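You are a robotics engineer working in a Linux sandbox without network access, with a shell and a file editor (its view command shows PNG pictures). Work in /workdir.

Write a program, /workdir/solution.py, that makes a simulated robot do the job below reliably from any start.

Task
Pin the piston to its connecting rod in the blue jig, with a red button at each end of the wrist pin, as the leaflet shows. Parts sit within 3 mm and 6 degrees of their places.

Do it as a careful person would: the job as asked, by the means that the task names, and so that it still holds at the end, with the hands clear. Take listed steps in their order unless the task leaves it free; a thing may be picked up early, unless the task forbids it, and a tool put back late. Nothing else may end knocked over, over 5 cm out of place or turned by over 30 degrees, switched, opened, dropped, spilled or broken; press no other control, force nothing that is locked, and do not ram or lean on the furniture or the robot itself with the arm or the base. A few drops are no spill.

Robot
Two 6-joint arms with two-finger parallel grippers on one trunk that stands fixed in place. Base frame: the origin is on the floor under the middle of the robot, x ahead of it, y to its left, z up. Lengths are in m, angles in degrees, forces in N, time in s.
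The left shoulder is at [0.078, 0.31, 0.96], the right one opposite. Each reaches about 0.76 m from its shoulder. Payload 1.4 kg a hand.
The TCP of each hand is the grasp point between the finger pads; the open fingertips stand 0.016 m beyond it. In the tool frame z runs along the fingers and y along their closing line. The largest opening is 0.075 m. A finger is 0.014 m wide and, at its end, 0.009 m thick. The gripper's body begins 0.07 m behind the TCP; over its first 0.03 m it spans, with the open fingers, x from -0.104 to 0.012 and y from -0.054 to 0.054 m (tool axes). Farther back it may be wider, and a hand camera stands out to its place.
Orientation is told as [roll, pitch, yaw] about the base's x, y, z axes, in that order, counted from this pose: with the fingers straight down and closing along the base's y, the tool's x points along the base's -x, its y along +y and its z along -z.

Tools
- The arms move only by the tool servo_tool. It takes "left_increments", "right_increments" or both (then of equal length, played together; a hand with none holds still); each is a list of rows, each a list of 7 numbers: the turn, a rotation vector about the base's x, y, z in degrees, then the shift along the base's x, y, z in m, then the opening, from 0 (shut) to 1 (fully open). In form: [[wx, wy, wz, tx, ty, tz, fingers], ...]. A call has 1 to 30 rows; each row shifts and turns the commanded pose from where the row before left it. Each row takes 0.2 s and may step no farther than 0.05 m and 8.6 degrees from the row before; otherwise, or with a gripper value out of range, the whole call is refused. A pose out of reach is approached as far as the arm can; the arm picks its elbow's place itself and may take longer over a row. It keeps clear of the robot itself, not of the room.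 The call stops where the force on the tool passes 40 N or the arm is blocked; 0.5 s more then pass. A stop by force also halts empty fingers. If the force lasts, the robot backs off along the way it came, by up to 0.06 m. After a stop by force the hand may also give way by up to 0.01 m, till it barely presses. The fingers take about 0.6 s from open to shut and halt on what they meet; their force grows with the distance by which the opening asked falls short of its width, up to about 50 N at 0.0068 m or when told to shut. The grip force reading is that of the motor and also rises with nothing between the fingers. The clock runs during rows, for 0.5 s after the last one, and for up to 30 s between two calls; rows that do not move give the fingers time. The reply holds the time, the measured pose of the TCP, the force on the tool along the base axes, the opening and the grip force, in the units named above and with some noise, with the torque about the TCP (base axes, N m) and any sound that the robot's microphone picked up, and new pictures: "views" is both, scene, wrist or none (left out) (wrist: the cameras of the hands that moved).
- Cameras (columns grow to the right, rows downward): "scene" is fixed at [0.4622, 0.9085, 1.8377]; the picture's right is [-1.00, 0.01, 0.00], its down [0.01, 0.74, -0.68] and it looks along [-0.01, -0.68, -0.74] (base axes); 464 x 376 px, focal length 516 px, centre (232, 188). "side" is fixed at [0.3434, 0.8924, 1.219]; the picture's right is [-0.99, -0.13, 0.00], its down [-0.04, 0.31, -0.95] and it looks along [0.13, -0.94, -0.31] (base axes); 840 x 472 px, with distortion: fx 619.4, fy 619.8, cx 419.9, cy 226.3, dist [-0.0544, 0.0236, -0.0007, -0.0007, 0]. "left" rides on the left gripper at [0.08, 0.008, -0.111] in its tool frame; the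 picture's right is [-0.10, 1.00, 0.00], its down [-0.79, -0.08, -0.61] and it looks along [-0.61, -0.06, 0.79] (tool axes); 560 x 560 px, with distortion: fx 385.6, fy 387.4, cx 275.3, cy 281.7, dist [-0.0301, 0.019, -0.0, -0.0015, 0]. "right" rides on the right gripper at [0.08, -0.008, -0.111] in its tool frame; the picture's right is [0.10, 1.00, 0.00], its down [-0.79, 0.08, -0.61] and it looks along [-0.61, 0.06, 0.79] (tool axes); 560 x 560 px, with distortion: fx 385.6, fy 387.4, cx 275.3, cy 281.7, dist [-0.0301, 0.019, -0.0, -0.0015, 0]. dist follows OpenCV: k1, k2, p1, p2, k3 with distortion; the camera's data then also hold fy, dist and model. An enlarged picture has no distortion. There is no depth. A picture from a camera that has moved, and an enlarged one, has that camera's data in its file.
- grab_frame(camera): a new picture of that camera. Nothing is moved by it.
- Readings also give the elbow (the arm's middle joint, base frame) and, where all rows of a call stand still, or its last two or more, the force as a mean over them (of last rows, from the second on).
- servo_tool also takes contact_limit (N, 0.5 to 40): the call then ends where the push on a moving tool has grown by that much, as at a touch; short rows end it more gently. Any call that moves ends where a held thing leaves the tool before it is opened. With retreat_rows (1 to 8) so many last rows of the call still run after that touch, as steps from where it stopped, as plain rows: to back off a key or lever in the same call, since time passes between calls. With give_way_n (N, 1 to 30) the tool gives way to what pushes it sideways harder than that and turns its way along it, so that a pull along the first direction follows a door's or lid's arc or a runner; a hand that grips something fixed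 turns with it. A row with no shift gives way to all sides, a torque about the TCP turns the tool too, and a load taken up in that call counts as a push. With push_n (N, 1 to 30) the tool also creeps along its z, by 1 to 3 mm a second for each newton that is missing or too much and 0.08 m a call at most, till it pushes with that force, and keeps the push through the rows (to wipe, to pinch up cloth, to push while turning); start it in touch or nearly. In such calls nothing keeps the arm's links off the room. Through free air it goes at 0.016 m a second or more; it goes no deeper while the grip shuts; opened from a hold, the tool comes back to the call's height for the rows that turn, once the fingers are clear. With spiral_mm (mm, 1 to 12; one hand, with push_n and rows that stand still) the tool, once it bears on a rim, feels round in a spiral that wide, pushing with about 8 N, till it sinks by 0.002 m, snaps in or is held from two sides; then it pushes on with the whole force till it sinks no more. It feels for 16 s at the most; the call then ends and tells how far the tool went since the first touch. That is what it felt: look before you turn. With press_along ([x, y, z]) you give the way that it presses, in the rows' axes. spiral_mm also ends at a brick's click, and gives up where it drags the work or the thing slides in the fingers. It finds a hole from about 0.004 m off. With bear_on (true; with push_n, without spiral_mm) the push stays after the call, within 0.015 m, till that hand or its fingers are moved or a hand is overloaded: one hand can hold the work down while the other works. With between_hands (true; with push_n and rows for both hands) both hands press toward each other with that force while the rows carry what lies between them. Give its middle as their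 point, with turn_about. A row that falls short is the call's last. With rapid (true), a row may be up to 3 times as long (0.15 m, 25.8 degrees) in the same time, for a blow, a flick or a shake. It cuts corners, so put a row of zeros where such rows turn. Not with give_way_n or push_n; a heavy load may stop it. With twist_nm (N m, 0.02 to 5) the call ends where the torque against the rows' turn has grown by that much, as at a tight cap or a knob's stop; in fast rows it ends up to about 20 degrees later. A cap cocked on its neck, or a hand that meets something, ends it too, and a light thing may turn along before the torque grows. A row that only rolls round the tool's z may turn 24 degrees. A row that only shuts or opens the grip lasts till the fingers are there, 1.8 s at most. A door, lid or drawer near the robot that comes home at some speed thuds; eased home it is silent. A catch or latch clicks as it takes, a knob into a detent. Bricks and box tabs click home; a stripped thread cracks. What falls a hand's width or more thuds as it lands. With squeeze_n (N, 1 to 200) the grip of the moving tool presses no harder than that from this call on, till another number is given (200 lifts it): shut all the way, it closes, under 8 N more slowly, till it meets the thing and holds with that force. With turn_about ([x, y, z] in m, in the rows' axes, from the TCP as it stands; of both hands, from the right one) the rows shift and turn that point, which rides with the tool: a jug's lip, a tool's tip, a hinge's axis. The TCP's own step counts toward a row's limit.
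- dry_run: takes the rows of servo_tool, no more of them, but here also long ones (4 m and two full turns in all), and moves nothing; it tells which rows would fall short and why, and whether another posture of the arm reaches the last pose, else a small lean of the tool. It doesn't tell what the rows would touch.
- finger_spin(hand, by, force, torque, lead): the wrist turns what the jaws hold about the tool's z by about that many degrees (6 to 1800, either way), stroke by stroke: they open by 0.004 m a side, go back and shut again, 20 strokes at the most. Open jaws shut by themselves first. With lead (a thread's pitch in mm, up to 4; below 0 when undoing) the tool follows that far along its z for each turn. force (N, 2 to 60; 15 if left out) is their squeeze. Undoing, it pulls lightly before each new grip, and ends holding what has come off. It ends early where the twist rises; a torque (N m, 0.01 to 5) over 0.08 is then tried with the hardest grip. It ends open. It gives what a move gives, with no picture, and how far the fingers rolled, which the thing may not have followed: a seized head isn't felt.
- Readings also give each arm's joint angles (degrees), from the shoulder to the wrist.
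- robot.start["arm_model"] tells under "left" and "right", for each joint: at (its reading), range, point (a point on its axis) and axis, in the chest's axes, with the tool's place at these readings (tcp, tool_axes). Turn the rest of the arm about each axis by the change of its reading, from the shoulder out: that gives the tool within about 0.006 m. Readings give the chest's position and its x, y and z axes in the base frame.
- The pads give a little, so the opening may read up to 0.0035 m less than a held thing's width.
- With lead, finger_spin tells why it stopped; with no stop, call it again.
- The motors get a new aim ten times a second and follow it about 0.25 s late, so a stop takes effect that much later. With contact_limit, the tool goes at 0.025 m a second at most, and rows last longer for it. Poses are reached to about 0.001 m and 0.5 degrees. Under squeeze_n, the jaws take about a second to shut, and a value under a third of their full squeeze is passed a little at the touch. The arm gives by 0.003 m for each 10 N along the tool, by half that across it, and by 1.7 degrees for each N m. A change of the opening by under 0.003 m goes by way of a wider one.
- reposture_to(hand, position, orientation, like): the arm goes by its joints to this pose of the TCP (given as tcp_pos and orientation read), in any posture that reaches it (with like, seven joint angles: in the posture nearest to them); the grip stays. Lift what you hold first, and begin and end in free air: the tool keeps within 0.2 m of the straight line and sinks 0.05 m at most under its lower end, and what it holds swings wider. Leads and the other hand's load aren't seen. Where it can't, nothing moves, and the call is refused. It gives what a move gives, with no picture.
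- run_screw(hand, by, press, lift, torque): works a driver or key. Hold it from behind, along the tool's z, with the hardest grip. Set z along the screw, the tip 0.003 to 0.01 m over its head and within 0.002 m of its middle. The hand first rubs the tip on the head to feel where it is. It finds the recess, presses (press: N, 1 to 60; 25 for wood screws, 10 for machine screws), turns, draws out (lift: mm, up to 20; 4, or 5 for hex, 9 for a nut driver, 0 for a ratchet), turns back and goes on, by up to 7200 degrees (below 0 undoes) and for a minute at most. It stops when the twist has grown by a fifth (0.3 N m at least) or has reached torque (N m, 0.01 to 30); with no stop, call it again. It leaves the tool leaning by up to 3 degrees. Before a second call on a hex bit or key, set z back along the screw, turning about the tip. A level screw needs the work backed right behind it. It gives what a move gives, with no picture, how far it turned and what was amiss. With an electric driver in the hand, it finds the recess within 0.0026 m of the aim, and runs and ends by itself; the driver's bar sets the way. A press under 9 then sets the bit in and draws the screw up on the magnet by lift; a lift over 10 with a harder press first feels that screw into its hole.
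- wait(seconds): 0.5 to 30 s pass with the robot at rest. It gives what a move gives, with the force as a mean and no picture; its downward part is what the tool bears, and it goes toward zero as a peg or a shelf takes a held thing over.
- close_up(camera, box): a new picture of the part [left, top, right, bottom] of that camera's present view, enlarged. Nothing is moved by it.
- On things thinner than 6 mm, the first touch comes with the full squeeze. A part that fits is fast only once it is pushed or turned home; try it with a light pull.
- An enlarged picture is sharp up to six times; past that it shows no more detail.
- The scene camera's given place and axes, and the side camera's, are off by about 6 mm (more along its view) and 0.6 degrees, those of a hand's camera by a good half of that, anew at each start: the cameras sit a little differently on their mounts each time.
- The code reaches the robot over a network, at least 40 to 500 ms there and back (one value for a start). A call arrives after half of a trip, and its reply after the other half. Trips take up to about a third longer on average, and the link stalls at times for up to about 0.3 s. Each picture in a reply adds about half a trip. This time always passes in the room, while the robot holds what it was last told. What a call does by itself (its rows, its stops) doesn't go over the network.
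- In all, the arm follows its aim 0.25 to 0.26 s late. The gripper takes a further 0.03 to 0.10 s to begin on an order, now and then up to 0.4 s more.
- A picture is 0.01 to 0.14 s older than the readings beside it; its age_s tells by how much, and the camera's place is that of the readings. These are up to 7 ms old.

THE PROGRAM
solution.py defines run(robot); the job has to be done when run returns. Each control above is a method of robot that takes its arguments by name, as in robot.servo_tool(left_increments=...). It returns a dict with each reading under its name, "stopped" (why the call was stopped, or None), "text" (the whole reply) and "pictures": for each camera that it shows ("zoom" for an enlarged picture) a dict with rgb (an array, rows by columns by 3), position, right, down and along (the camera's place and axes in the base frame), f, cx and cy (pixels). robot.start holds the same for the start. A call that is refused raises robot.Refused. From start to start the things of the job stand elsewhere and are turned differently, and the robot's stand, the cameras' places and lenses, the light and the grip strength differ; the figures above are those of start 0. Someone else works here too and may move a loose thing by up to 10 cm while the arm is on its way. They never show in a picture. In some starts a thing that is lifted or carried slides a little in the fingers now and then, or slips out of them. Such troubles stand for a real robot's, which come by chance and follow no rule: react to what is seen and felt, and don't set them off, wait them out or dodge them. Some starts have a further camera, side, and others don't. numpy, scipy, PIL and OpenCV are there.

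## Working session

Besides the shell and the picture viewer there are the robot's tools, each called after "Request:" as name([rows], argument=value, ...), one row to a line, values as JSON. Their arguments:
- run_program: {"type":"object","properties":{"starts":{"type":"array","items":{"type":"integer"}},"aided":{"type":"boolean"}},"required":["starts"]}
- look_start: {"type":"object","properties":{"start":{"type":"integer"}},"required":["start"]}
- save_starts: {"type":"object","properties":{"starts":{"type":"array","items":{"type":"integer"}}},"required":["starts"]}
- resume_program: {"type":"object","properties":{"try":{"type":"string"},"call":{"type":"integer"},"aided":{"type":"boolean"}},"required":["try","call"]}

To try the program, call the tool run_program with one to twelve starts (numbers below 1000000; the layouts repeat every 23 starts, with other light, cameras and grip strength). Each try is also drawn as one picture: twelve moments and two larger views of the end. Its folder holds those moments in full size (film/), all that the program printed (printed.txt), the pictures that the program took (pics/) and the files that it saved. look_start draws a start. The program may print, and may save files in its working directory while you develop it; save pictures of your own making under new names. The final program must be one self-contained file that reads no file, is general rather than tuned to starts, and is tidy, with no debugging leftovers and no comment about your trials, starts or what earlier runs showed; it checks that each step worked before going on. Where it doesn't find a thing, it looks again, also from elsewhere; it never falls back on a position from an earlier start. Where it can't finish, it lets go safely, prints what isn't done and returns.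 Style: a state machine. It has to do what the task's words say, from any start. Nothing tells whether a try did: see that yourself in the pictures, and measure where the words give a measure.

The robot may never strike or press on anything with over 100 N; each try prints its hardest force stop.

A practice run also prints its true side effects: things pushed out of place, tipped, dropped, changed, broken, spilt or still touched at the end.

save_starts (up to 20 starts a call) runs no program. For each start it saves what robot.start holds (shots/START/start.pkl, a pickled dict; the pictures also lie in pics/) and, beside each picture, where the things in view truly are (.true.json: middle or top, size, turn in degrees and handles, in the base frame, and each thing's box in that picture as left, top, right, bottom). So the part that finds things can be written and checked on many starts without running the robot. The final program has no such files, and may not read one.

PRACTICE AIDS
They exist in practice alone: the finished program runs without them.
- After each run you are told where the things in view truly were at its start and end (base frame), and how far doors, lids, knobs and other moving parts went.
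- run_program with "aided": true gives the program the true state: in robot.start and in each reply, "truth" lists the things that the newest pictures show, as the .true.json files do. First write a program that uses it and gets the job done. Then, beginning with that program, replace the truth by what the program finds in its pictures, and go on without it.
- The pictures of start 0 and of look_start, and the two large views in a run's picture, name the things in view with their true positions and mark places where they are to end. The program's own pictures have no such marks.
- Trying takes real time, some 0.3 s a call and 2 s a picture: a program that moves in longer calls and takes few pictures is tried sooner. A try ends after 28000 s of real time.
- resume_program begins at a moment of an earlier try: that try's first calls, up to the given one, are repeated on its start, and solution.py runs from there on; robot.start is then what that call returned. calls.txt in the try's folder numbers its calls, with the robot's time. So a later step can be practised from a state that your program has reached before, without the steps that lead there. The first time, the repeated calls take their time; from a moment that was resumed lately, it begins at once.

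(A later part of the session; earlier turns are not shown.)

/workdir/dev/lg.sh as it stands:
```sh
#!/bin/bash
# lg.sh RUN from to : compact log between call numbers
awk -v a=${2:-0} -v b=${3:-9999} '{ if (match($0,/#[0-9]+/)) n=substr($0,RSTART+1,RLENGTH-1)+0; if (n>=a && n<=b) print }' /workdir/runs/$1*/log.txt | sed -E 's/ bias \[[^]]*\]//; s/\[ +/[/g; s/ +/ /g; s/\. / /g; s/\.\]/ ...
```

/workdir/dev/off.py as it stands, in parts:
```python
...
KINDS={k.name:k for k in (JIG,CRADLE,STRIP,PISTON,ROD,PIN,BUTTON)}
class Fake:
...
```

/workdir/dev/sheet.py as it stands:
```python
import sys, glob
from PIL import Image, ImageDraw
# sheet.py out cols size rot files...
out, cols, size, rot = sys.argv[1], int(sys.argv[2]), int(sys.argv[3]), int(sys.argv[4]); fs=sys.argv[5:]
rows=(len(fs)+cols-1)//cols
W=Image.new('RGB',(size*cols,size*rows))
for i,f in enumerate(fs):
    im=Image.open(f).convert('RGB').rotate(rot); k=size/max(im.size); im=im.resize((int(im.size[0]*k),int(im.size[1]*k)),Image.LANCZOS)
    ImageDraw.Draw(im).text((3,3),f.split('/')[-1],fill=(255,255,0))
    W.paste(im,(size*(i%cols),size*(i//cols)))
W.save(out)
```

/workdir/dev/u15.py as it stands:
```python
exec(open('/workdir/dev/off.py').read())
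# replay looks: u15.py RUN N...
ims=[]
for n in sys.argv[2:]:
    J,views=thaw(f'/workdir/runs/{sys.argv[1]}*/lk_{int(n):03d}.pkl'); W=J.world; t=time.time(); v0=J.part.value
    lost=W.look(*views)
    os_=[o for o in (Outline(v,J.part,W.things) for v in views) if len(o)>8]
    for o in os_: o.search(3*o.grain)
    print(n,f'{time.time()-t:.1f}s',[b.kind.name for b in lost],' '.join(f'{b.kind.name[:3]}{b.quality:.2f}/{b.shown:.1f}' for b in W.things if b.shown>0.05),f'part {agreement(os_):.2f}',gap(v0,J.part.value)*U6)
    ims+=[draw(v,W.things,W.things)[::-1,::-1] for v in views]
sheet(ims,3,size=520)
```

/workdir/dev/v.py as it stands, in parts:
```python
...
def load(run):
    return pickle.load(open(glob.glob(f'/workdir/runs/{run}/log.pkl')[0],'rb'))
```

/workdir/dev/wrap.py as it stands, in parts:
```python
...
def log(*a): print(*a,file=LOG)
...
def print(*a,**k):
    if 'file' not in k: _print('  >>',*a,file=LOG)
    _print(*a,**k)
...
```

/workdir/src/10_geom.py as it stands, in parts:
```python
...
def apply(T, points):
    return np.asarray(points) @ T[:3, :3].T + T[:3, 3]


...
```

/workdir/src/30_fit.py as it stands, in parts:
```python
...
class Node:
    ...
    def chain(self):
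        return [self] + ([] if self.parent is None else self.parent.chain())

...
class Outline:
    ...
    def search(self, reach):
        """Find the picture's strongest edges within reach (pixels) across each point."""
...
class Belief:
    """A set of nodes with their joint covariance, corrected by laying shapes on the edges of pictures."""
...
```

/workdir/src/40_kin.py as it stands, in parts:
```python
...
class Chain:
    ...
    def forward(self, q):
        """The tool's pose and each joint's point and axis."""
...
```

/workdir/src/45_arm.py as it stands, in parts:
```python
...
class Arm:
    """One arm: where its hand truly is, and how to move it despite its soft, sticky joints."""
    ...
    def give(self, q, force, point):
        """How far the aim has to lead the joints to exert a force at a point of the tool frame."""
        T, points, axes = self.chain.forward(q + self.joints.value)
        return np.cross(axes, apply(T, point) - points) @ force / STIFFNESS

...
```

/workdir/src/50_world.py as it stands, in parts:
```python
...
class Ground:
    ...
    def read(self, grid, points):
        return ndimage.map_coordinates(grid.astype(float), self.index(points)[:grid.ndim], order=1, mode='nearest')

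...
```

```bash
cd /workdir && awk '{ if (match($0,/#[0-9]+/)) n=substr($0,RSTART+1,RLENGTH-1)+0; if (n>=238 && n<=358) print }' runs/036_start144/log.txt | grep -E "move|==" | sed -E 's/\[ +/[/g; s/ +/ /g' | cut -c1-170; cat dev/tr.py; python3 dev/tr.py 036_start144 285 360 rod;  python3 dev/tr.py 036_start140 185 215 piston button
```

```text
== choose #238 t=665 cpu=167 step 2
== fetch #238 t=665 cpu=167 step 2
 move #241 r want [-141.7 -263.9 -74.7] left [2.6 -1.6 -1.8] 0.7d bias [0. -0. 0. -0.3 0. -0.2] F [0.4 0. -0.2] w41.0
 move #243 r want [2.2 11. -31.3] left [1.7 1.7 -1.3] 0.5d bias [0.2 0.1 -0.1 -0.1 0.2 -0.4] F [-2.4 1.1 0.1] w41.0
 move #245 r want [1.6 7.5 -17.1] left [1. 0.4 -0.2] 0.3d bias [0.1 0.2 -0. -0.1 0.2 -0.4] F [1.2 0.5 0.3] w41.0
 move #249 r want [-0. -0. 50.] left [2.1 -1.7 1.6] 0.3d bias [-0. 0.1 -0.2 0.2 0.4 -0.5] F [0.1 -0.5 -4.8] w25.1
== carry #249 t=710 cpu=169 step 2
== present #250 t=710 cpu=170 step 2
 move #253 r want [164.6 86.7 30. ] left [3.5 0.9 4.3] 0.5d bias [-0.1 -0.3 -0. 0. 0.3 -0.3] F [-8.6 -0.1 -5.4] w25.1
 move #256 l want [-119.2 -297.6 -2.5] left [-2. 0.4 -0.4] 0.7d bias [0. -0.3 0.2 -0.1 0.1 0.1] F [-1.2 1.4 -0.5] w74.7
 move #261 r want [-3. 6.9 -19.2] left [1.2 0.2 -2.7] 0.8d bias [0. -0. -0.1 0.1 0.3 -0. ] F [1. 0.3 -5.8] w25.1
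 move #264 r want [-1.7 0.3 -1.8] left [0.8 -0.4 0.8] 0.6d bias [-0. -0. -0.5 0.5 0.4 0.1] F [0.7 0.3 -5.4] w25.1
== slide #266 t=762 cpu=175 step 2
 move #267 r want [-1.4 5.9 -0.6] left [0.3 0.6 0.8] 0.2d bias [0. -0.1 -0.2 0.5 0.3 0.1] F [3.9 -0.2 -5.6] w25.1
 move #270 r want [-1.4 0.8 -0.1] left [0.2 0.5 -1.1] 0.5d bias [0. 0.1 -0.4 0.5 0.1 0.2] F [0. 1. -4.9] w25.1
 move #273 r want [-0.8 0.3 -1.1] left [0.2 1.7 0.7] 0.3d bias [0.1 -0.1 -0.2 0.5 0.2 0.2] F [-0.8 -0.4 -5.8] w25.1
 move #276 r want [-1.3 -0.7 0.7] left [1.2 -0.4 -1.2] 0.3d bias [-0.1 0. -0.3 0.5 0.1 0.2] F [2.1 0.4 -5.5] w25.1
 move #279 r want [-0.4 14.6 -1.1] left [0.9 0.3 -0.8] 0.2d bias [0. -0.1 -0. 0.3 0.1 0.3] F [6.5 0.2 -4.3] w25.1
 move #282 r want [-0.5 1.8 -0.3] left [1.6 0.8 1.1] 0.2d bias [0.1 -0. -0.2 0.3 0.1 0.3] F [-7.4 -0.9 -4.9] w25.1
 move #285 r want [0.1 14.3 -0.8] left [-0. 0.4 -1.2] 0.3d bias [0.2 0.1 -0.3 0.5 0.2 0.3] F [1.4 0.1 -5.5] w25.1
== centre #287 t=798 cpu=182 step 2
 move #288 r want [-0.5 12.7 0.2] left [2.1 -0. -1.7] 0.3d bias [0.1 0.1 -0.4 0.5 0.2 0.2] F [3.9 -0.4 -5.4] w25.1
 move #294 r want [-1.1 1.3 1.1] left [0.8 1.1 -2.1] 0.3d bias [0.1 0.2 -0.3 0.5 0.3 0.3] F [6.1 0. -5.2] w25.1
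 move #302 r want [-0.9 -20. 45.8] left [10.7 1.1 4. ] 2.3d bias [-0.1 0.2 -0.5 -0.3 0.3 -0.2] F [1.6 0.2 0.2] w37.0
== check #302 t=827 cpu=185 step 2
== recover #304 t=827 cpu=186 step 2
 move #305 r want [0.1 -13.8 32.2] left [2.4 -0.7 0.8] 0.3d bias [-0.2 0.3 -0.5 0.1 0.2 -0.2] F [7. 0.9 1. ] w37.0
== choose #305 t=834 cpu=186 step 2
== fetch #305 t=834 cpu=186 step 2
 move #306 r want [16.1 6. -27.5] left [1.7 1.2 1.1] 0.7d bias [-0.1 0.4 -0.5 -0.1 0.1 -0.4] F [3.2 0.6 -0.2] w40.7
 move #308 r want [0.4 13.1 -27.1] left [1.7 0. 1.4] 0.1d bias [-0.1 0.3 -0.5 0.3 0.1 -0.5] F [1.6 -1.1 0.1] w40.7
 move #310 r want [-0.2 9.7 -14.8] left [0.7 1.3 -1.1] 0.2d bias [-0.1 0.4 -0.5 0.3 0.1 -0.5] F [-1.6 0.6 0.2] w40.7
 move #312 r want [-0.2 -0.8 -1.7] left [1.4 -0.8 0.6] 0.3d bias [-0.2 0.3 -0.2 -0. 0.1 -0.2] F [-0.3 1.6 1.2] w40.7
 move #315 l want [-0.2 1.2 -1.4] left [1.1 1.9 0.8] 0.2d bias [-0. -0.2 0.1 0.3 -0. 0.2] F [1. -1. -1.7] w74.7
== centre #317 t=862 cpu=189 step 2
 move #318 r want [2.4 3. 0.2] left [-0.6 0.4 -1.8] 0.5d bias [-0.1 0.3 0.1 0.1 0.4 -0.3] F [3.1 0.7 -5.1] w25.0
 move #321 r want [-5.6 3.2 2. ] left [0.8 1.3 -0.5] 0.6d bias [-0.1 0.1 0.2 0.1 0.3 -0. ] F [-1.6 0.3 -6.8] w25.0
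 move #324 r want [-1.3 1.4 0.4] left [-0.5 1.2 -1. ] 0.3d bias [0.1 0.2 0.1 0.4 0.2 0. ] F [-0.2 0.3 -6.6] w25.0
 move #327 r want [-0.3 0.5 -0.8] left [-0.2 0.3 -1.8] 0.5d bias [0. 0.2 0. 0.5 0.1 0.2] F [3.3 -0.3 -6.1] w25.0
 move #330 r want [-0.1 -0.6 0.3] left [0.4 1.2 0.2] 0.2d bias [0.1 0.1 -0.2 0.5 0.1 0.3] F [-9. -0.4 -6.2] w25.0
 move #336 r want [-0.4 1.7 1.2] left [1.4 -0.2 -0.5] 0.3d bias [0. 0.3 -0.4 0.5 0.2 0.3] F [3.4 -0.5 -6.7] w25.0
 move #339 r want [-0.2 1.1 0.8] left [0.3 0.8 1. ] 0.1d bias [0.1 0.3 -0.5 0.5 0.2 0.3] F [2.4 1.2 -6.9] w25.0
 move #345 r want [-0.6 1.3 1. ] left [1.9 0.8 -1.4] 0.6d bias [0.1 0.4 -0.1 -0.2 0.2 0.2] F [4.1 -0.4 -5.6] w25.0
 move #348 r want [0.1 0.9 0.3] left [1.3 0.6 -0.5] 0.2d bias [0.2 0.2 -0.5 0.2 0.3 0.2] F [3. 1.2 -4.8] w25.0
 move #356 r want [-0.6 -20.5 45.6] left [6.5 1.2 1.8] 1.3d bias [0.1 0. -0.5 -0.3 0.2 0.1] F [0.3 1. 0.4] w37.0
== check #356 t=932 cpu=201 step 2
== choose #358 t=932 cpu=202 step 3
== fetch #358 t=932 cpu=202 step 3
import json,sys,glob,numpy as np
T=json.load(open(glob.glob(f'/workdir/runs/{sys.argv[1]}*/truth.json')[0])); a,b=int(sys.argv[2]),int(sys.argv[3]); last={}
for n,ts in T:
    if a<=n<=b:
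        for t in ts:
            if any(t['name'].endswith(k) for k in sys.argv[4:]):
                s=str((t['centre'],t.get('yaw_deg',t.get('turn')),t.get('tilt_deg',t.get('tilt'))))
                if s not in last: print(n,t['name'].split()[-1],s); last[s]=1
286 rod ([0.564, -0.07, 0.795], None, 0)
289 rod ([0.564, -0.056, 0.795], None, 0)
292 rod ([0.565, -0.058, 0.794], None, 0)
295 rod ([0.563, -0.057, 0.796], None, 0)
298 rod ([0.564, -0.058, 0.794], None, 0)
303 rod ([0.562, -0.06, 0.794], None, 0)
311 rod ([0.563, -0.06, 0.794], None, 0)
316 rod ([0.562, -0.061, 0.794], None, 0)
319 rod ([0.566, -0.059, 0.794], None, 0)
322 rod ([0.563, -0.058, 0.795], None, 0)
328 rod ([0.563, -0.056, 0.795], None, 0)
331 rod ([0.563, -0.057, 0.795], None, 0)
334 rod ([0.564, -0.059, 0.794], None, 0)
340 rod ([0.564, -0.057, 0.795], None, 0)
346 rod ([0.564, -0.058, 0.795], None, 1)
349 rod ([0.565, -0.057, 0.794], None, 0)
352 rod ([0.564, -0.057, 0.794], None, 0)
357 rod ([0.563, -0.058, 0.794], None, 0)
185 button ([0.615, 0.025, 0.754], None, 0)
185 piston ([0.615, 0.033, 0.819], None, 180)
185 button ([0.448, -0.077, 0.743], None, 25)
187 button ([0.614, 0.025, 0.754], None, 0)
187 piston ([0.615, 0.032, 0.8], None, 178)
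190 piston ([0.614, 0.033, 0.795], None, 180)
213 piston ([0.615, 0.033, 0.84], None, 180)
```

```bash
cd /workdir && ls runs/036_start144 | grep -v -E "^(cp_|lk_|v[0-9])" ; sed -n 240,246p runs/036_start144/calls.txt | cut -c1-300; sed -n 100,102p runs/036_start144/moves.txt | cut -c1-900
```

```text
calls.txt
film
film.png
log.txt
moves.txt
pics
printed.txt
solution.py
start.pkl
sv_038.pkl
truth.json
240 679.3 s servo_tool
241 685.9 s servo_tool
242 686.1 s grab_frame
243 693.4 s servo_tool
244 693.5 s grab_frame
245 699.5 s servo_tool
246 699.6 s grab_frame
["right", [0.20420352248333654, 1.0716321607245183, 0.8569566627292158, 1.0000736613927508, 0.6876597252857658, -1.3439035240356338], [0.20175074255187736, 1.0780054498901075, 0.8480382340667791, 0.9971129771158429, 0.6889338449264335, -1.351475395515533], false, null, null, [3.2, 0.6, -0.2], [-0.02, 0.03, 0.02]]
["right", [0.22863813201125716, 1.096066770252439, 0.9250245035569946, 0.8709192967451704, 0.6946410422937431, -1.3002702927357754], [0.22646574833533992, 1.1031172195788097, 0.9124274119568707, 0.8794326746330946, 0.6970392085238267, -1.3090400032556524], false, null, null, [1.6, -1.1, 0.1], [-0.03, 0.03, 0.04]]
["right", [0.24609142453120045, 1.1100294042683936, 0.9546951008408983, 0.7993607974134029, 0.6998770300497261, -1.2775810124598492], [0.2452016939025098, 1.1199586677681748, 0.9425657068663856, 0.8066057960443868, 0.7008145477248389, -1.2861389071420621], false, null, null, [-1.6, 0.6, 0.2], [-0.01, 0.07, 0.0]]
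```

```bash
cd /workdir && cat > dev/u19.py <<'EOF'
exec(open('/workdir/dev/off.py').read())
import re
np.set_printoptions(precision=1,suppress=True,linewidth=200)
for d in sorted(glob.glob('/workdir/runs/036*')+glob.glob('/workdir/runs/034*')):
    st=pickle.load(open(d+'/start.pkl','rb')); A={s:Arm(Fake(st),Belief(),s) for s in('left','right')}
    rows=[json.loads(l) for l in open(d+'/moves.txt')]; L=[l for l in open(d+'/log.txt') if l.startswith('  move')]
    last={}; acc={}
    for r,l in zip(rows,L):
        side,q,aim,push,held,val,F,Tq=r; a=A[side]; q=np.array(q)
        bias=np.array(re.search(r'bias \[([^]]*)\]',l)[1].split(),float)
        if held in('rod','piston'):
            K=KINDS[held]; pt=apply(np.array(val),K.balance); g=np.degrees(a.give(q,K.weight*Z,pt))
            T=a.chain.forward(q)[0]
            if not push: acc.setdefault(side,[]).append(np.r_[F[2],np.array(Tq)-np.cross(T[:3,:3]@pt,-K.weight*Z)])
            last[side]=(held,g)
        elif side in last and held is None and not push:
            h,g=last.pop(side); m=5*(np.degrees(np.array(aim)-q)-bias); k=np.mean(acc.pop(side),0)
            print(d[-3:],side[0],h[:3],'model',g,'miss',m,'Fz %.1f'%k[0],'dT',np.round(k[1:]*100), re.search(r'left \[([^]]*)\] \S+',l)[0])
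EOF
export OMP_NUM_THREADS=1; python3 dev/u19.py
```

```text
119 l pis model [ 0.  -1.3 -0.8  0.7  1.  -0.1] miss [ 0.3  0.3 -0.4 -0.3  0.4  0.1] Fz -5.4 dT [-5. -3. -1.] left [ 1.8 -0.2 -0.1] 0.5d
119 l pis model [ 0.  -2.  -1.3 -3.4  0.6 -0. ] miss [ 0.3  0.1  0.2  0.   0.  -0.1] Fz -5.3 dT [-3. -2. -1.] left [-2.1  0.3 -4.5] 0.6d
119 r rod model [ 0.  -2.4 -1.6 -5.1 -0.1  0.9] miss [ 0.1  0.1 -0.6  0.5 -0.3  0.3] Fz -5.9 dT [ 7. -4. -0.] left [ 0.3 -0.3  1.4] 0.0d
124 l pis model [ 0.  -2.  -1.3 -3.7  1.1 -0.2] miss [ 0.3  0.1 -0.2 -0.3 -0.3 -0.2] Fz -4.8 dT [2. 3. 0.] left [-1.  -1.1 -2. ] 0.5d
124 r rod model [ 0.  -2.3 -1.6 -5.5  0.1  1. ] miss [-0.1 -0.2  0.  -0.1  0.1  0.5] Fz -6.3 dT [ 1.  0. -2.] left [-0.7 -0.1 -1.6] 0.1d
132 l pis model [ 0.  -1.8 -1.  -1.5  0.4 -0.1] miss [ 0.   0.3 -0.4  0.5  0.1  0.1] Fz -5.5 dT [-0. -5. -2.] left [-0.7 -0.9  0.1] 0.3d
132 r rod model [ 0.  -2.3 -1.5 -4.2  0.3  0.7] miss [ 0.  -0.2  0.1 -0.5 -0.3 -0.1] Fz -5.5 dT [ 4. -1.  0.] left [1.6 1.8 1. ] 0.7d
137 l pis model [ 0.  -1.5 -0.8  0.4 -0.4 -0. ] miss [-0.2  0.  -0.2  0.3  0.3 -0.1] Fz -4.9 dT [-0.  7. -0.] left [-1.1  1.  -0.1] 0.6d
137 l rod model [ 0.  -1.9 -1.1 -0.7 -2.1  0.1] miss [-0.2  0.3  0.2  0.1  0.1 -0.1] Fz -5.8 dT [ 3.  6. -1.] left [-1.1  0.8 -2.5] 0.6d
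138 r pis model [ 0.  -1.3 -0.9 -2.2  0.2  0.1] miss [ 0.  -0.1  0.2 -0.   0.  -0. ] Fz -5.2 dT [ 1.  1. -1.] left [-0.3  0.4 -0.5] 0.6d
138 l pis model [ 0.  -2.  -1.3 -4.1  0.9 -0. ] miss [-0.   0.3  0.2 -0.1  0.2 -0.2] Fz -5.2 dT [-4. -3. -1.] left [-0.3  0.4 -3.7] 0.4d
138 r rod model [ 0.  -1.4 -0.7  0.4  2.   0. ] miss [-0.1  0.2 -0.2  0.2 -0.2 -0.3] Fz -5.7 dT [-1.  3. -2.] left [-1.4 -0.1 -0.4] 0.3d
138 r rod model [ 0.  -2.3 -1.6 -5.6  0.1  0.9] miss [ 0.3  0.2  0.1  0.3 -0.1  0.2] Fz -6.2 dT [ 2. -1.  1.] left [-0.5  2.3 -0.4] 0.3d
140 l pis model [ 0.  -1.4 -0.9 -3.2 -2.3  0.1] miss [ 0.2 -0.2  0.3 -0.5  0.5  0.3] Fz -4.4 dT [-3. -2.  1.] left [-0.3  2.1  0.3] 0.5d
140 r pis model [ 0.  -2.2 -1.3 -4.3  1.2  0.1] miss [-0.2  0.4 -0.2  0.1  0.  -0.3] Fz -5.1 dT [-1.  2.  0.] left [-1.  -0.8 -2.9] 0.3d
140 l pis model [ 0.  -2.  -1.3 -4.   0.9 -0.1] miss [-0.1  0.   0.6  0.1  0.   0.3] Fz -4.9 dT [-4. -2. -2.] left [-2.2 -0.3 -0.9] 0.2d
140 r rod model [ 0.  -2.3 -1.5 -5.3  0.1  0.9] miss [ 0.2 -0.   0.2 -0.   0.   0.1] Fz -5.8 dT [0. 3. 1.] left [-1.6  0.4 -2.4] 0.5d
143 l pis model [ 0.  -1.2 -0.4  3.3  2.7 -0.1] miss [ 0.1  0.1 -0.1  0.1  0.  -0.1] Fz 0.4 dT [19. 12.  1.] left [ 1.7 -1.3  0.3] 0.3d
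143 l pis model [ 0.  -1.7 -1.2 -5.3  1.4  0.1] miss [ 0.1  0.5  0.   0.1 -0.   0. ] Fz -5.3 dT [-2. -5. -3.] left [-1.   0.8 -2.7] 0.6d
143 l pis model [ 0.  -1.8 -1.2 -2.6  0.5 -0. ] miss [ 0.1  0.6 -0.3  0.2 -0.2 -0.1] Fz -5.2 dT [-5. -4. -1.] left [-0.6 -1.2 -1.2] 0.4d
143 r rod model [ 0.  -2.2 -1.6 -6.5  0.8  1.1] miss [ 0.1  0.1  0.1 -0.5 -0.2  0.2] Fz -5.7 dT [3. 2. 3.] left [0.5 0.2 0.3] 0.7d
144 l pis model [ 0.  -1.5 -0.9 -0.7 -0.6  0.1] miss [-0.1  0.2  0.  -0.6 -0.3 -0.2] Fz -4.6 dT [ 0.  1. -2.] left [ 0.4 -0.1 -1.6] 0.2d
144 r pis model [ 0.  -2.  -1.3 -3.6  1.2  0.1] miss [-0.1  0.3 -0.7  0.1 -0.2  0.1] Fz -5.0 dT [-1.  1.  0.] left [ 1.1  0.2 -0.4] 0.3d
144 r rod model [ 0.  -2.1 -1.2 -1.5 -2.5 -0. ] miss [-0.   0.7 -1.7 -0.3 -0.1 -0.6] Fz -5.3 dT [ 1. -2.  6.] left [10.7  1.1  4. ] 2.3d
144 r rod model [ 0.  -2.1 -1.2 -1.5 -2.5 -0.1] miss [-0.2  0.4 -0.7 -0.2 -0.4  0.1] Fz -6.1 dT [2. 0. 2.] left [6.5 1.2 1.8] 1.3d
154 l pis model [ 0.  -2.  -1.2 -3.2  0.8 -0.1] miss [ 0.  -0.2  0.8 -0.7 -0.1 -0. ] Fz -4.8 dT [2. 5. 2.] left [-1.7  0.7 -1.9] 0.1d
154 r rod model [ 0.  -2.4 -1.6 -5.3 -0.   0.9] miss [0.2 0.1 0.1 0.1 0.2 0. ] Fz -6.1 dT [ 7. -8. -2.] left [-1.1 -0.6 -1.9] 0.5d
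```

```bash
cd /workdir && python3 dev/sheet.py pics/a.png 4 480 0 runs/036_start144/v284_?.jpg runs/036_start144/v299_?.jpg runs/036_start144/v304_?.jpg runs/036_start144/v317_?.jpg; W=200 dev/lg.sh 036_start144 409 518 | sed -E 's/ err \[.*//' | grep -v "^ way" | head -90
```

```text
 look #409 0.6s rod0.83/0.3 pis0.80/1.5
 offset depth 0.0 (mouth 82) aside [-0.1 0.1 0 ] tilt 0.0
== choose #409 t=1101 cpu=223 step 4
== fetch #409 t=1101 cpu=223 step 4
 route 2.4s l w23 (0.36 0.02 lean 46 to -3)->(0.56 0.02 lean 45 to 29 back)
 move #411 r want [-212.4 -180.1 36.8] left [-0.4 1.7 1.1] 0.5d F [0.5 -0.3 0 ] w75.0
 move #414 l want [-214.2 -8.3 -120.8] left [-0.6 2.5 -0.9] 0.4d F [-0.4 0.9 0.2] w39.5
 look #415 0.7s jig0.79/0.7 str0.72/0.9 rod0.77/0.4 pis0.67/0.6 cra0.65/0.4 but0.73/1.0
 move #416 l want [11.8 0.5 -32.5] left [-0.5 2 0.3] 0.4d F [-1.5 1.2 1.2] w39.5
 look #417 0.7s jig0.79/0.6 str0.71/0.7 rod0.84/0.1 pis0.64/0.4 cra0.68/0.3 but0.62/1.0
 move #418 l want [6.6 -0.3 -17.1] left [2.5 2.3 -0.3] 0.3d F [-0.1 0.5 0.2] w39.5
 look #419 0.6s jig0.80/0.6 str0.69/0.6 rod0.85/0.1 pis0.67/0.3 cra0.74/0.2 but0.57/1.0
 move #420 l want [3.3 0 -0.3] left [-0.6 4.2 -0.3] 0.6d F [-1.7 0.4 0.8] w39.5
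 look #421 0.6s jig0.81/0.5 str0.66/0.6 rod0.86/0.1 pis0.81/0.1 cra0.64/0.2 but0.56/1.0
 move #422 l want [-1.3 1.9 -1.1] left [0.7 2 -0.6] 0.3d F [-2.5 1.8 2.1] w39.5
 look #423 0.7s jig0.82/0.5 str0.68/0.6 rod0.86/0.1 pis0.72/0.2 cra0.67/0.2 but0.59/1.0
 move #426 l want [0 0 50] left [0.4 -0.5 3.2] 0.4d F [0.6 -0.2 -0.8] w21.8
== carry #426 t=1171 cpu=233 step 4
 look #427 0.5s jig0.81/0.6 str0.72/1.0 rod0.72/0.3 pis0.77/0.1 cra0.61/0.3 but0.61/0.7
 route 0.9s l w22 (0.36 0.03 lean 43 to -5)->(0.56 0.02 lean 38 to 30 back)
== present #427 t=1171 cpu=234 step 4
 move #433 l want [200.1 -6.4 113.3] left [3.2 2.3 4.5] 0.6d F [-1.5 1.7 -0.4] w21.8
 move #435 r want [175.1 112 -1.6] left [0.6 0.2 1 ] 0.4d F [0.1 -1 -1.2] w75.0
 look #437 0.9s jig0.78/0.3 str0.73/0.5 rod0.79/0.9 pis0.78/1.4 cra0.74/1.9 but0.76/0.7
 look #439 0.7s rod0.82/0.3 pis0.78/1.4 but0.78/0.8
 offset depth 55.7 (mouth 19) aside [1.7 -4 0 ] tilt 9.8
 move #441 l want [1 0 -26] left [-1 1.9 -0.5] 0.2d F [-1.2 1.5 1.5] w21.8
 look #443 0.7s rod0.83/0.2 pis0.79/0.8 but0.81/0.7
 offset depth 32.5 (mouth 19) aside [0.5 -1.1 0 ] tilt 0.9
== enter #443 t=1234 cpu=241 step 4
 move #444 l want [0.9 0.3 -9 ] left [-1.3 2.1 1.2] 0.3d F [2.6 -3.1 -0.8] w21.8
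 look #446 0.7s rod0.83/0.2 pis0.79/0.8 but0.81/0.7
 offset depth 20.7 (mouth 19) aside [0.6 -0.7 0 ] tilt 1.7
 move #447 l want [0.3 0.4 2.7] left [-1.6 3.1 -1.7] 0.3d F [-4.2 4.8 0.5] w21.8
 look #449 0.7s rod0.82/0.2 pis0.77/0.7 but0.81/0.7
 offset depth 24.4 (mouth 19) aside [-1.4 1.4 0 ] tilt 1.7
 move #450 l want [-0.9 -1.3 -0.6] left [-0.9 3.9 -1.3] 0.4d F [2.8 -1.6 -0.5] w21.8
 look #452 0.8s rod0.83/0.2 pis0.79/0.8 but0.81/0.7
 offset depth 23.7 (mouth 19) aside [0.2 -0.8 0 ] tilt 1.4
 move #453 l want [0.4 0.1 -6.3] left [-0.3 2.7 -0.1] 0.3d F [-1.1 1.6 0.6] push [0 0 -1.5] w21.8
 look #455 0.7s rod0.83/0.2 pis0.78/0.8 but0.81/0.7
 offset depth 15.9 (mouth 19) aside [0.2 -0.3 0 ] tilt 2.6
 move #456 l want [1 0.7 2 ] left [-0.7 2.6 -0.5] 0.2d F [-1.3 0.6 2.3] push [0 0 -1.5] w21.8
 look #458 0.7s rod0.83/0.2 pis0.78/0.8 but0.79/0.6
 offset depth 16.6 (mouth 19) aside [0.4 -0.7 0 ] tilt 0.7
 move #459 l want [0.5 0.3 7 ] left [-0.7 1.2 -1.5] 0.2d F [1.4 -2 -0.8] w21.8
 look #461 0.7s rod0.82/0.2 pis0.79/0.8 but0.80/0.7
 offset depth 23.4 (mouth 19) aside [-0.8 -1.2 0 ] tilt 0.5
 move #462 l want [1.2 -1 0.2] left [-0.4 3.5 -0.1] 0.3d F [-3.7 3.8 -0.2] w21.8
 look #464 0.7s rod0.83/0.2 pis0.79/0.8 but0.82/0.7
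 offset depth 23.7 (mouth 19) aside [0.9 -0.9 0 ] tilt 2.2
 move #465 l want [0.3 0.5 -0.3] left [-3.2 2.5 -3.4] 0.5d F [3 -3.1 -0.8] w21.8
 look #467 1.1s rod0.83/0.2 pis0.78/0.7 but0.81/0.7
 offset depth 25.6 (mouth 19) aside [-0.3 2.2 0 ] tilt 1.9
 move #468 l want [-1.7 -0.1 -1.8] left [-1.4 3.6 -1.7] 0.2d F [-0.9 -0.4 -1.1] w21.8
 look #470 0.7s rod0.83/0.2 pis0.78/0.8 but0.82/0.7
 offset depth 23.2 (mouth 19) aside [0.7 -1 0 ] tilt 1.8
 move #471 l want [0.5 0.5 0.2] left [-0.3 4 -1.8] 0.2d F [-1.8 2 -0.1] w21.8
 look #473 0.9s rod0.83/0.2 pis0.78/0.8 but0.81/0.7
 offset depth 23.8 (mouth 19) aside [-0.3 0.3 0 ] tilt 1.7
 move #474 l want [0.2 -0.1 -6 ] left [-0.3 2.8 -0.6] 0.2d F [2.4 -3.7 1.6] push [0 0 -2] w21.8
 look #476 0.8s rod0.83/0.2 pis0.79/0.8 but0.80/0.7
 offset depth 16.5 (mouth 19) aside [0.4 -0.4 0 ] tilt 1.3
 move #477 l want [0.5 0.8 1.2] left [-0.3 3.6 1.3] 0.5d F [-2.5 4 1.1] push [0 0 -2] w21.8
 look #479 1.1s rod0.83/0.2 pis0.79/0.8 but0.80/0.6
 offset depth 16.2 (mouth 19) aside [0.3 -0.6 0 ] tilt 0.7
 move #480 l want [0.4 0.3 7.3] left [-1.7 2.9 -2.5] 0.2d F [-2.2 2.5 -0.9] w21.8
 look #482 0.7s rod0.82/0.2 pis0.78/0.8 but0.81/0.7
 offset depth 23.4 (mouth 19) aside [1.1 0.4 0 ] tilt 0.7
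 move #483 l want [-0.4 0.9 0.2] left [0 1.1 0.2] 0.2d F [2.2 -2.9 -0.9] w21.8
 look #485 0.7s rod0.82/0.2 pis0.80/0.8 but0.80/0.7
 offset depth 21.5 (mouth 19) aside [-0.1 -0.9 0 ] tilt 0.3
 move #486 l want [0.8 -0.1 2.1] left [-0.2 3.9 -2.8] 0.1d F [1 -1.8 -0.4] w21.8
 look #488 0.9s rod0.82/0.2 pis0.79/0.8 but0.81/0.7
 offset depth 24.0 (mouth 19) aside [0 -0.3 0 ] tilt 0.0
 move #489 l want [0.3 0 -6.4] left [-1.6 2.5 -0.3] 0.3d F [-3.9 2.7 1.2] push [0 0 -3] w21.8
 look #491 1.1s rod0.83/0.2 pis0.79/0.8 but0.80/0.7
 offset depth 16.2 (mouth 19) aside [0.3 -0.3 0 ] tilt 1.3
 move #492 l want [0.5 0.7 1.6] left [-1.2 3.3 0 ] 0.5d F [-2.9 2.3 2.4] push [0 0 -3] w21.8
 look #494 0.7s rod0.82/0.2 pis0.79/0.8 but0.80/0.6
 offset depth 16.5 (mouth 19) aside [0.4 -0.6 0 ] tilt 0.8
 move #495 l want [0.4 0.4 7.1] left [-1.9 3.8 -1.9] 0.3d F [0.2 0.2 -0.3] w21.8
 look #497 0.9s rod0.82/0.2 pis0.79/0.8 but0.81/0.7
 offset depth 23.7 (mouth 19) aside [1.2 0.3 0 ] tilt 0.6
 move #498 l want [-0.4 1 -0.1] left [-1.8 2.2 -1.9] 0.1d F [0.4 0.7 0.3] w21.8
 look #500 0.7s rod0.82/0.2 pis0.79/0.8 but0.81/0.7
 offset depth 24.3 (mouth 19) aside [0.2 0.7 0 ] tilt 0.2
 move #501 l want [-0.7 0.1 -0.7] left [-1.1 3.2 -1.1] 0.3d F [0.3 1.2 -0.3] w21.8
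 look #503 0.9s rod0.83/0.2 pis0.79/0.8 but0.82/0.7
 offset depth 23.0 (mouth 19) aside [0.8 -0.8 0 ] tilt 1.7
```

View /workdir/pics/a.png

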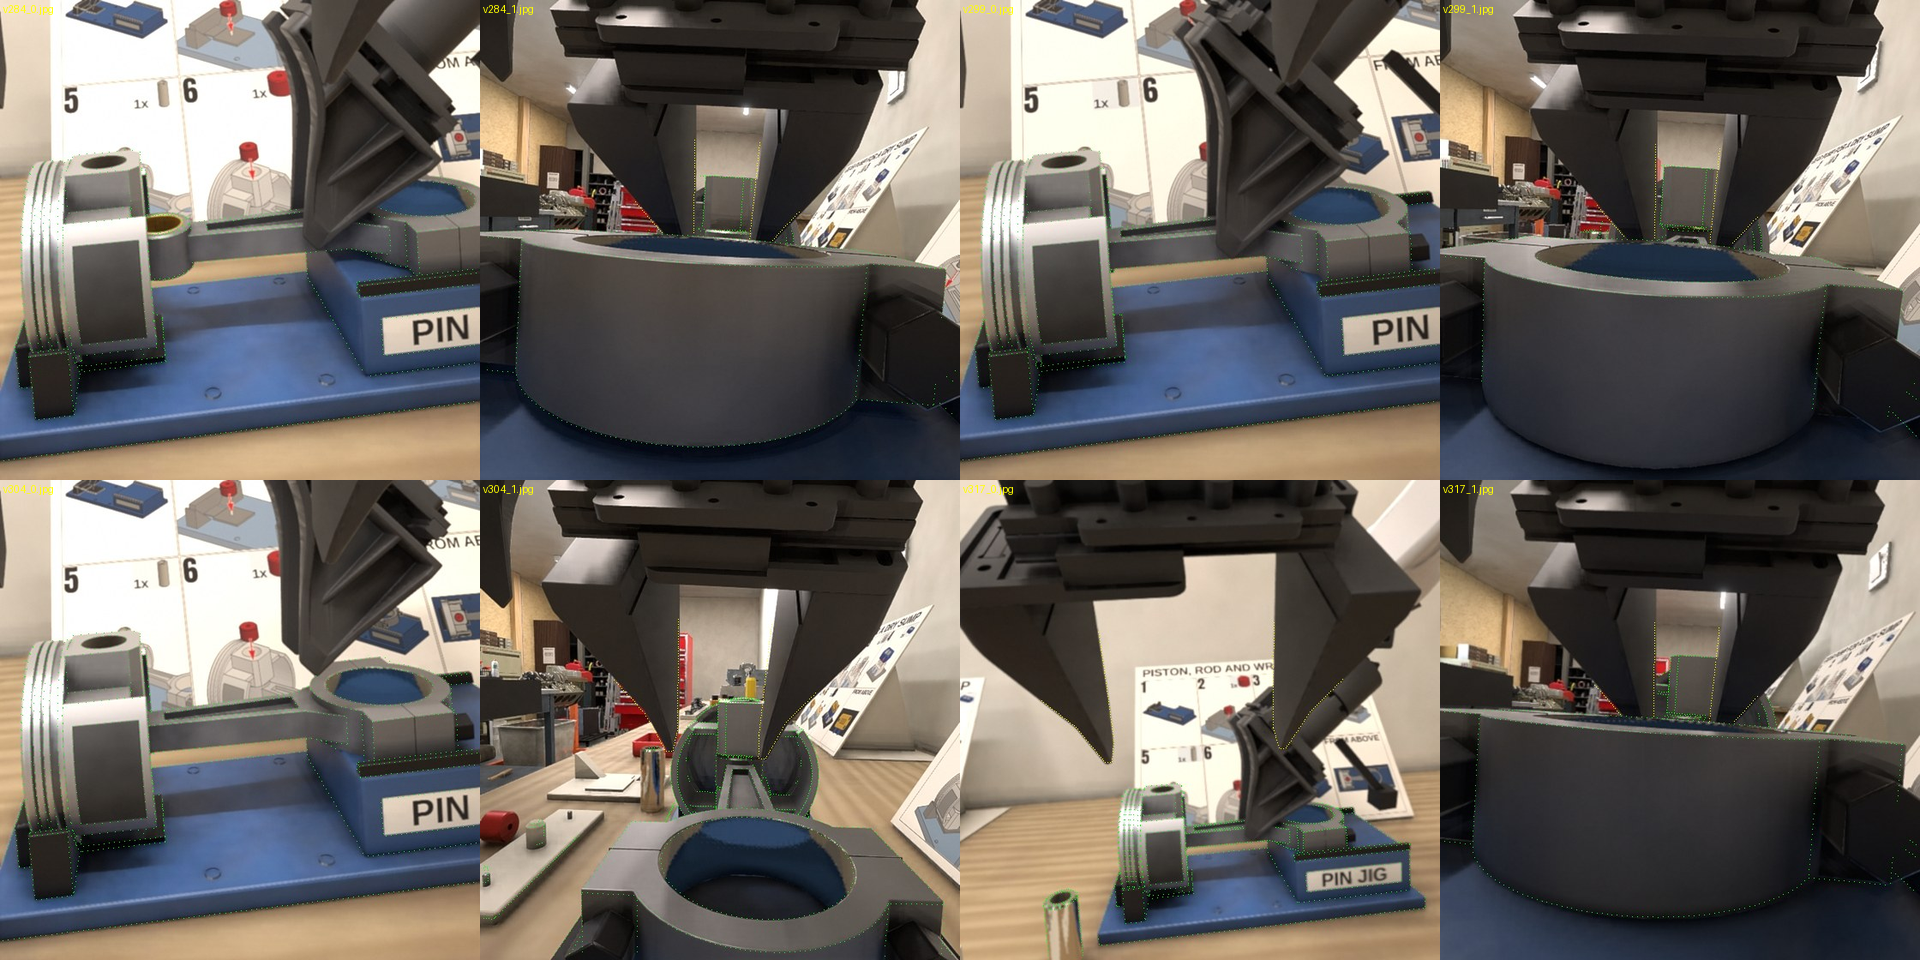

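```bash
cd /workdir && python3 dev/sheet.py pics/a.png 4 480 0 runs/036_start144/v415_?.jpg runs/036_start144/v419_?.jpg runs/036_start144/v423_?.jpg runs/036_start144/v427_?.jpg runs/036_start144/v443_?.jpg runs/036_start144/v479_?.jpg;  python3 dev/tr.py 036_start144 409 430 button
```

```text
409 button ([0.564, 0.025, 0.754], None, 0)
409 button ([0.372, 0.026, 0.741], None, 90)
427 button ([0.371, 0.027, 0.788], None, 90)
```

View /workdir/pics/a.png

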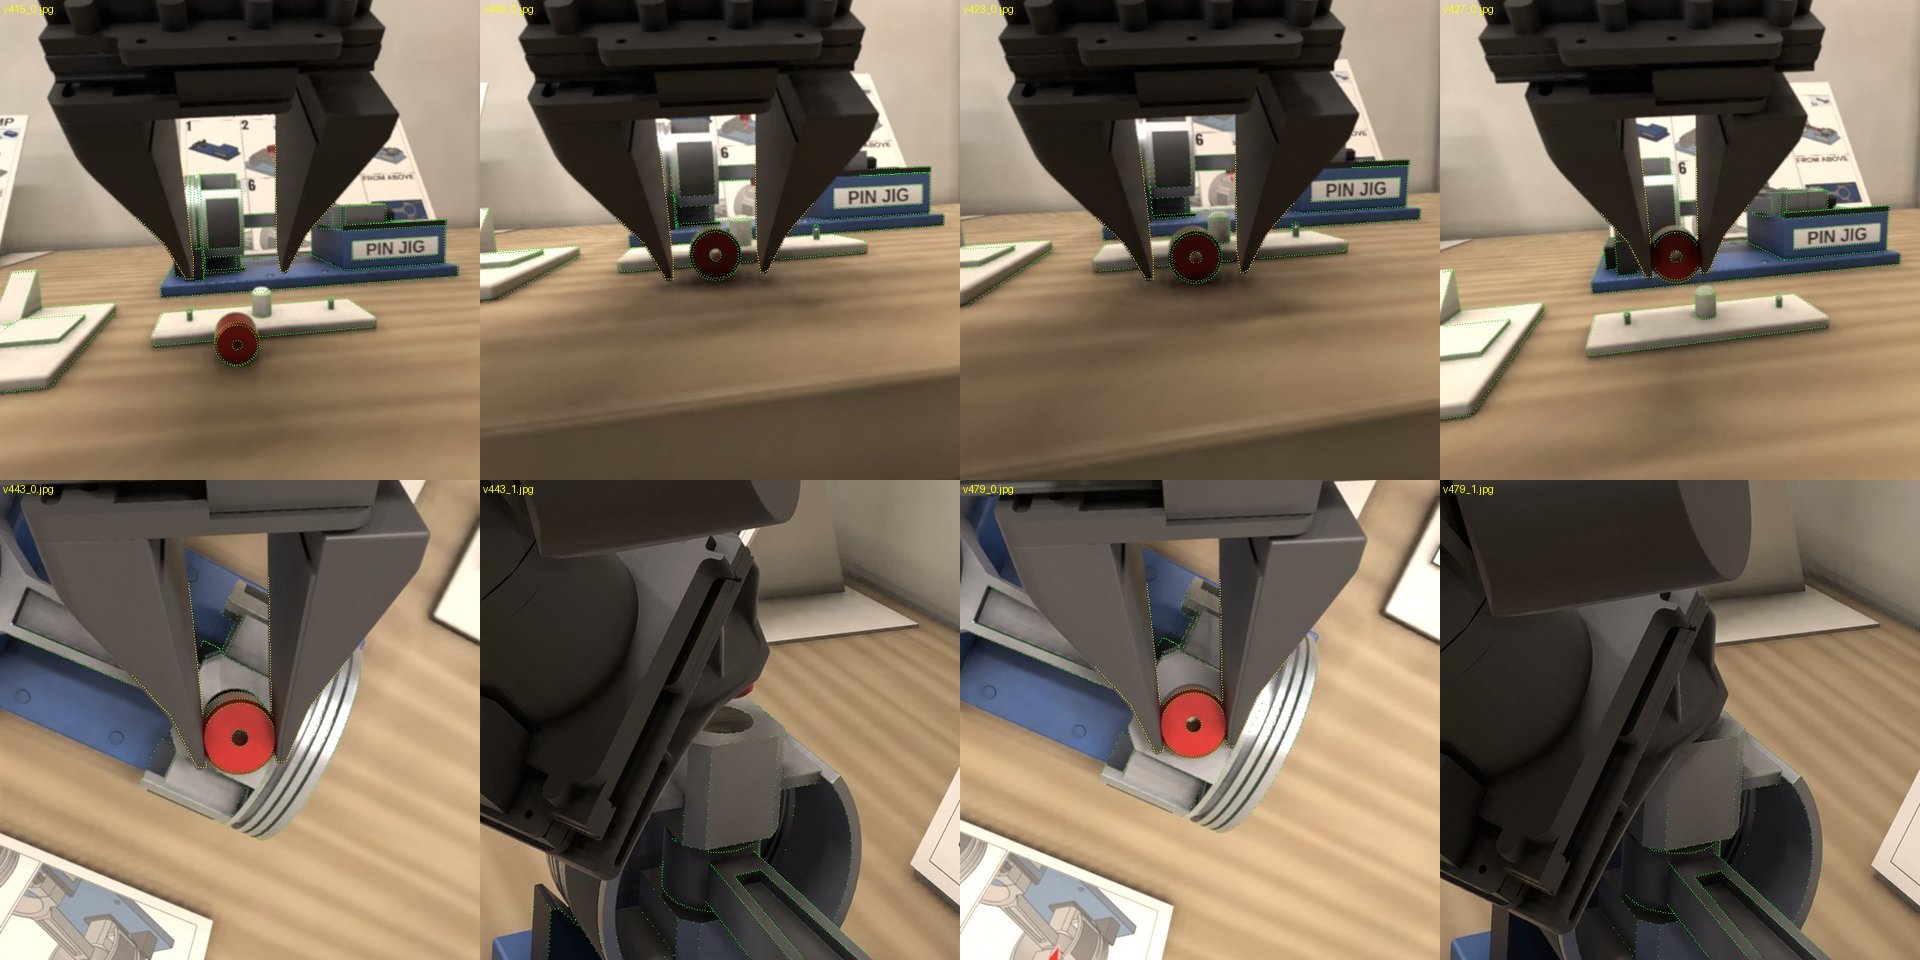

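```bash
cd /workdir && export OMP_NUM_THREADS=1; W=200 dev/lg.sh 036_start143 296 346 | sed -E 's/ err \[.*//' | grep -v "^ way" | head -60; python3 dev/u15.py 036_start143 314 323 326
```

```text
 move #296 l want [0 0 50] left [1.4 -0.2 1.9] 0.3d F [-0.4 0.3 -2 ] w22.2
== carry #296 t=1053 cpu=238 step 3
 look #297 0.5s but0.79/0.8 pin0.71/0.8
 route 0.9s l w22 (0.34 -0.05 lean 22 to -123 back)->(0.55 0.09 lean 65 to -74)
== present #297 t=1053 cpu=239 step 3
 move #301 l want [205.5 135.6 146.5] left [-0.1 2.7 1.9] 0.8d F [-2.7 -0.4 -2.5] w22.2
 move #303 r want [40.5 346.1 -3.5] left [-0.4 0.4 -0.2] 0.3d F [0.1 0.1 0.5] w74.7
 look #305 1.3s jig0.76/0.5 rod0.75/0.9 cra0.68/0.4 pin0.69/1.5 pis0.76/0.9
 look #307 0.7s rod0.82/0.2 pin0.71/1.3 pis0.81/0.8
 offset depth 123.0 (mouth 82) aside [3.6 -2.4 0 ] tilt 2.4
 move #308 l want [2.9 5.9 -29.7] left [1.2 2 1 ] 0.2d F [2.7 0.8 -1.1] w22.2
 look #310 1.1s rod0.82/0.2 pin0.65/1.5 pis0.80/1.0
 offset depth 91.2 (mouth 82) aside [1.7 -0.4 0 ] tilt 2.3
 move #311 l want [-0.9 3.7 2 ] left [1.3 -0.9 -0.1] 0.2d F [-0.9 0.1 -0.4] w22.2
 look #313 6.9s rod0.81/0.2 pin0.44/1.6 pis0.81/1.0
 offset depth 99.0 (mouth 82) aside [10.2 1.7 0 ] tilt 8.2
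 move #315 l want [0.5 2.7 -2.5] left [-1.2 0.7 -0.4] 0.6d F [-3.1 0.7 -2.2] w22.2
 look #317 1.9s rod0.82/0.2 pin0.65/1.5 pis0.81/1.2
 offset depth 91.8 (mouth 82) aside [-14.9 1.3 0 ] tilt 3.3
 move #318 l want [-0.4 -11.7 1.4] left [0 1.9 -2 ] 0.2d F [2.5 2.3 -0.5] w22.2
 look #320 0.9s rod0.82/0.2 pin0.68/1.5 pis0.81/1.0
 offset depth 93.8 (mouth 82) aside [1.8 0.8 0 ] tilt 2.1
 move #321 l want [-1.4 3.8 -0.6] left [3.8 1.7 0.9] 0.7d F [-0.9 0.4 -1.4] w22.2
 look #323 1.1s rod0.82/0.2 pin0.67/1.5 pis0.81/1.0
 offset depth 92.4 (mouth 82) aside [2.6 -3.6 0 ] tilt 2.4
== enter #323 t=1138 cpu=256 step 3
 move #324 l want [2.1 4.5 -6.2] left [0 1.1 -0.9] 0.5d F [1.1 -0.6 -1.9] w22.2
 look #326 4.2s rod0.82/0.2 pin0.57/1.3 pis0.80/1.1 LOST ['pin']
 >> Setback: the pin is not where it was expected.
== recover #326 t=1145 cpu=261 step 3
 offset depth 87.4 (mouth 82) aside [1 0.7 0 ] tilt 0.4
 move #328 l want [-2.8 10.8 16.6] left [0.6 0.2 0.3] 0.2d F [0.8 0.7 -0.9] w22.2
== carry #328 t=1156 cpu=261 step 3
 look #329 0.5s rod0.65/0.1 pin0.65/0.8 pis0.76/0.1
 route 0.7s l w22 (0.55 0.10 lean 68 to -76)->(0.55 0.09 lean 64 to -74)
== present #329 t=1156 cpu=262 step 3
 move #330 l want [2.7 -13.6 20 ] left [0.5 -0.7 0.1] 0.4d F [-0.2 0.7 -0.9] w22.2
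 move #332 r want [233.9 -59.5 -64.5] left [0.6 -3.6 3.5] 0.7d F [-1.3 -0.2 -0.2] w74.7
 look #334 1.0s jig0.82/0.1 str0.81/0.2 rod0.81/0.3 cra0.76/1.0 pin0.69/1.6 pis0.73/0.9
 look #336 0.6s rod0.81/0.1 pin0.71/1.3 pis0.81/0.8
 offset depth 123.2 (mouth 82) aside [-7.1 -1.5 0 ] tilt 3.8
 move #338 l want [-0.3 -3.7 -30 ] left [0.5 2.6 -0.5] 0.2d F [-0.3 0.1 -2 ] w22.2
 look #340 0.7s rod0.82/0.1 pin0.70/1.6 pis0.79/1.0
 offset depth 93.9 (mouth 82) aside [2.1 -0.6 0 ] tilt 0.4
== enter #340 t=1187 cpu=265 step 3
 move #341 l want [0.3 1.7 -7.3] left [0.6 0.3 0.3] 0.1d F [-1.6 0.4 -2.5] w22.2
 look #343 0.7s rod0.83/0.1 pin0.70/1.6 pis0.79/1.0
 offset depth 86.3 (mouth 82) aside [0.7 -0.2 0 ] tilt 0.3
 move #344 l want [0.1 0.4 -5.6] left [0.2 -0.6 4.7] 0.6d F [-0.5 -0.6 -1.7] push [0 0 -1.5] w22.2
 look #346 1.1s rod0.82/0.1 pin0.67/1.1 pis0.78/1.1
 offset depth 75.7 (mouth 82) aside [-1.2 0 0 ] tilt 0.9
== lower #346 t=1197 cpu=267 step 3
 offset depth 75.7 (mouth 82) aside [-1.2 0 0 ] tilt 0.9Traceback (most recent call last):
  File "/workdir/dev/u15.py", line 5, in <module>
    J,views=thaw(f'/workdir/runs/{sys.argv[1]}*/lk_{int(n):03d}.pkl'); W=J.world; t=time.time(); v0=J.part.value
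            ~~~~^^^^^^^^^^^^^^^^^^^^^^^^^^^^^^^^^^^^^^^^^^^^^^^^^^^^^
  File "<string>", line 12, in thaw
IndexError: list index out of range
```

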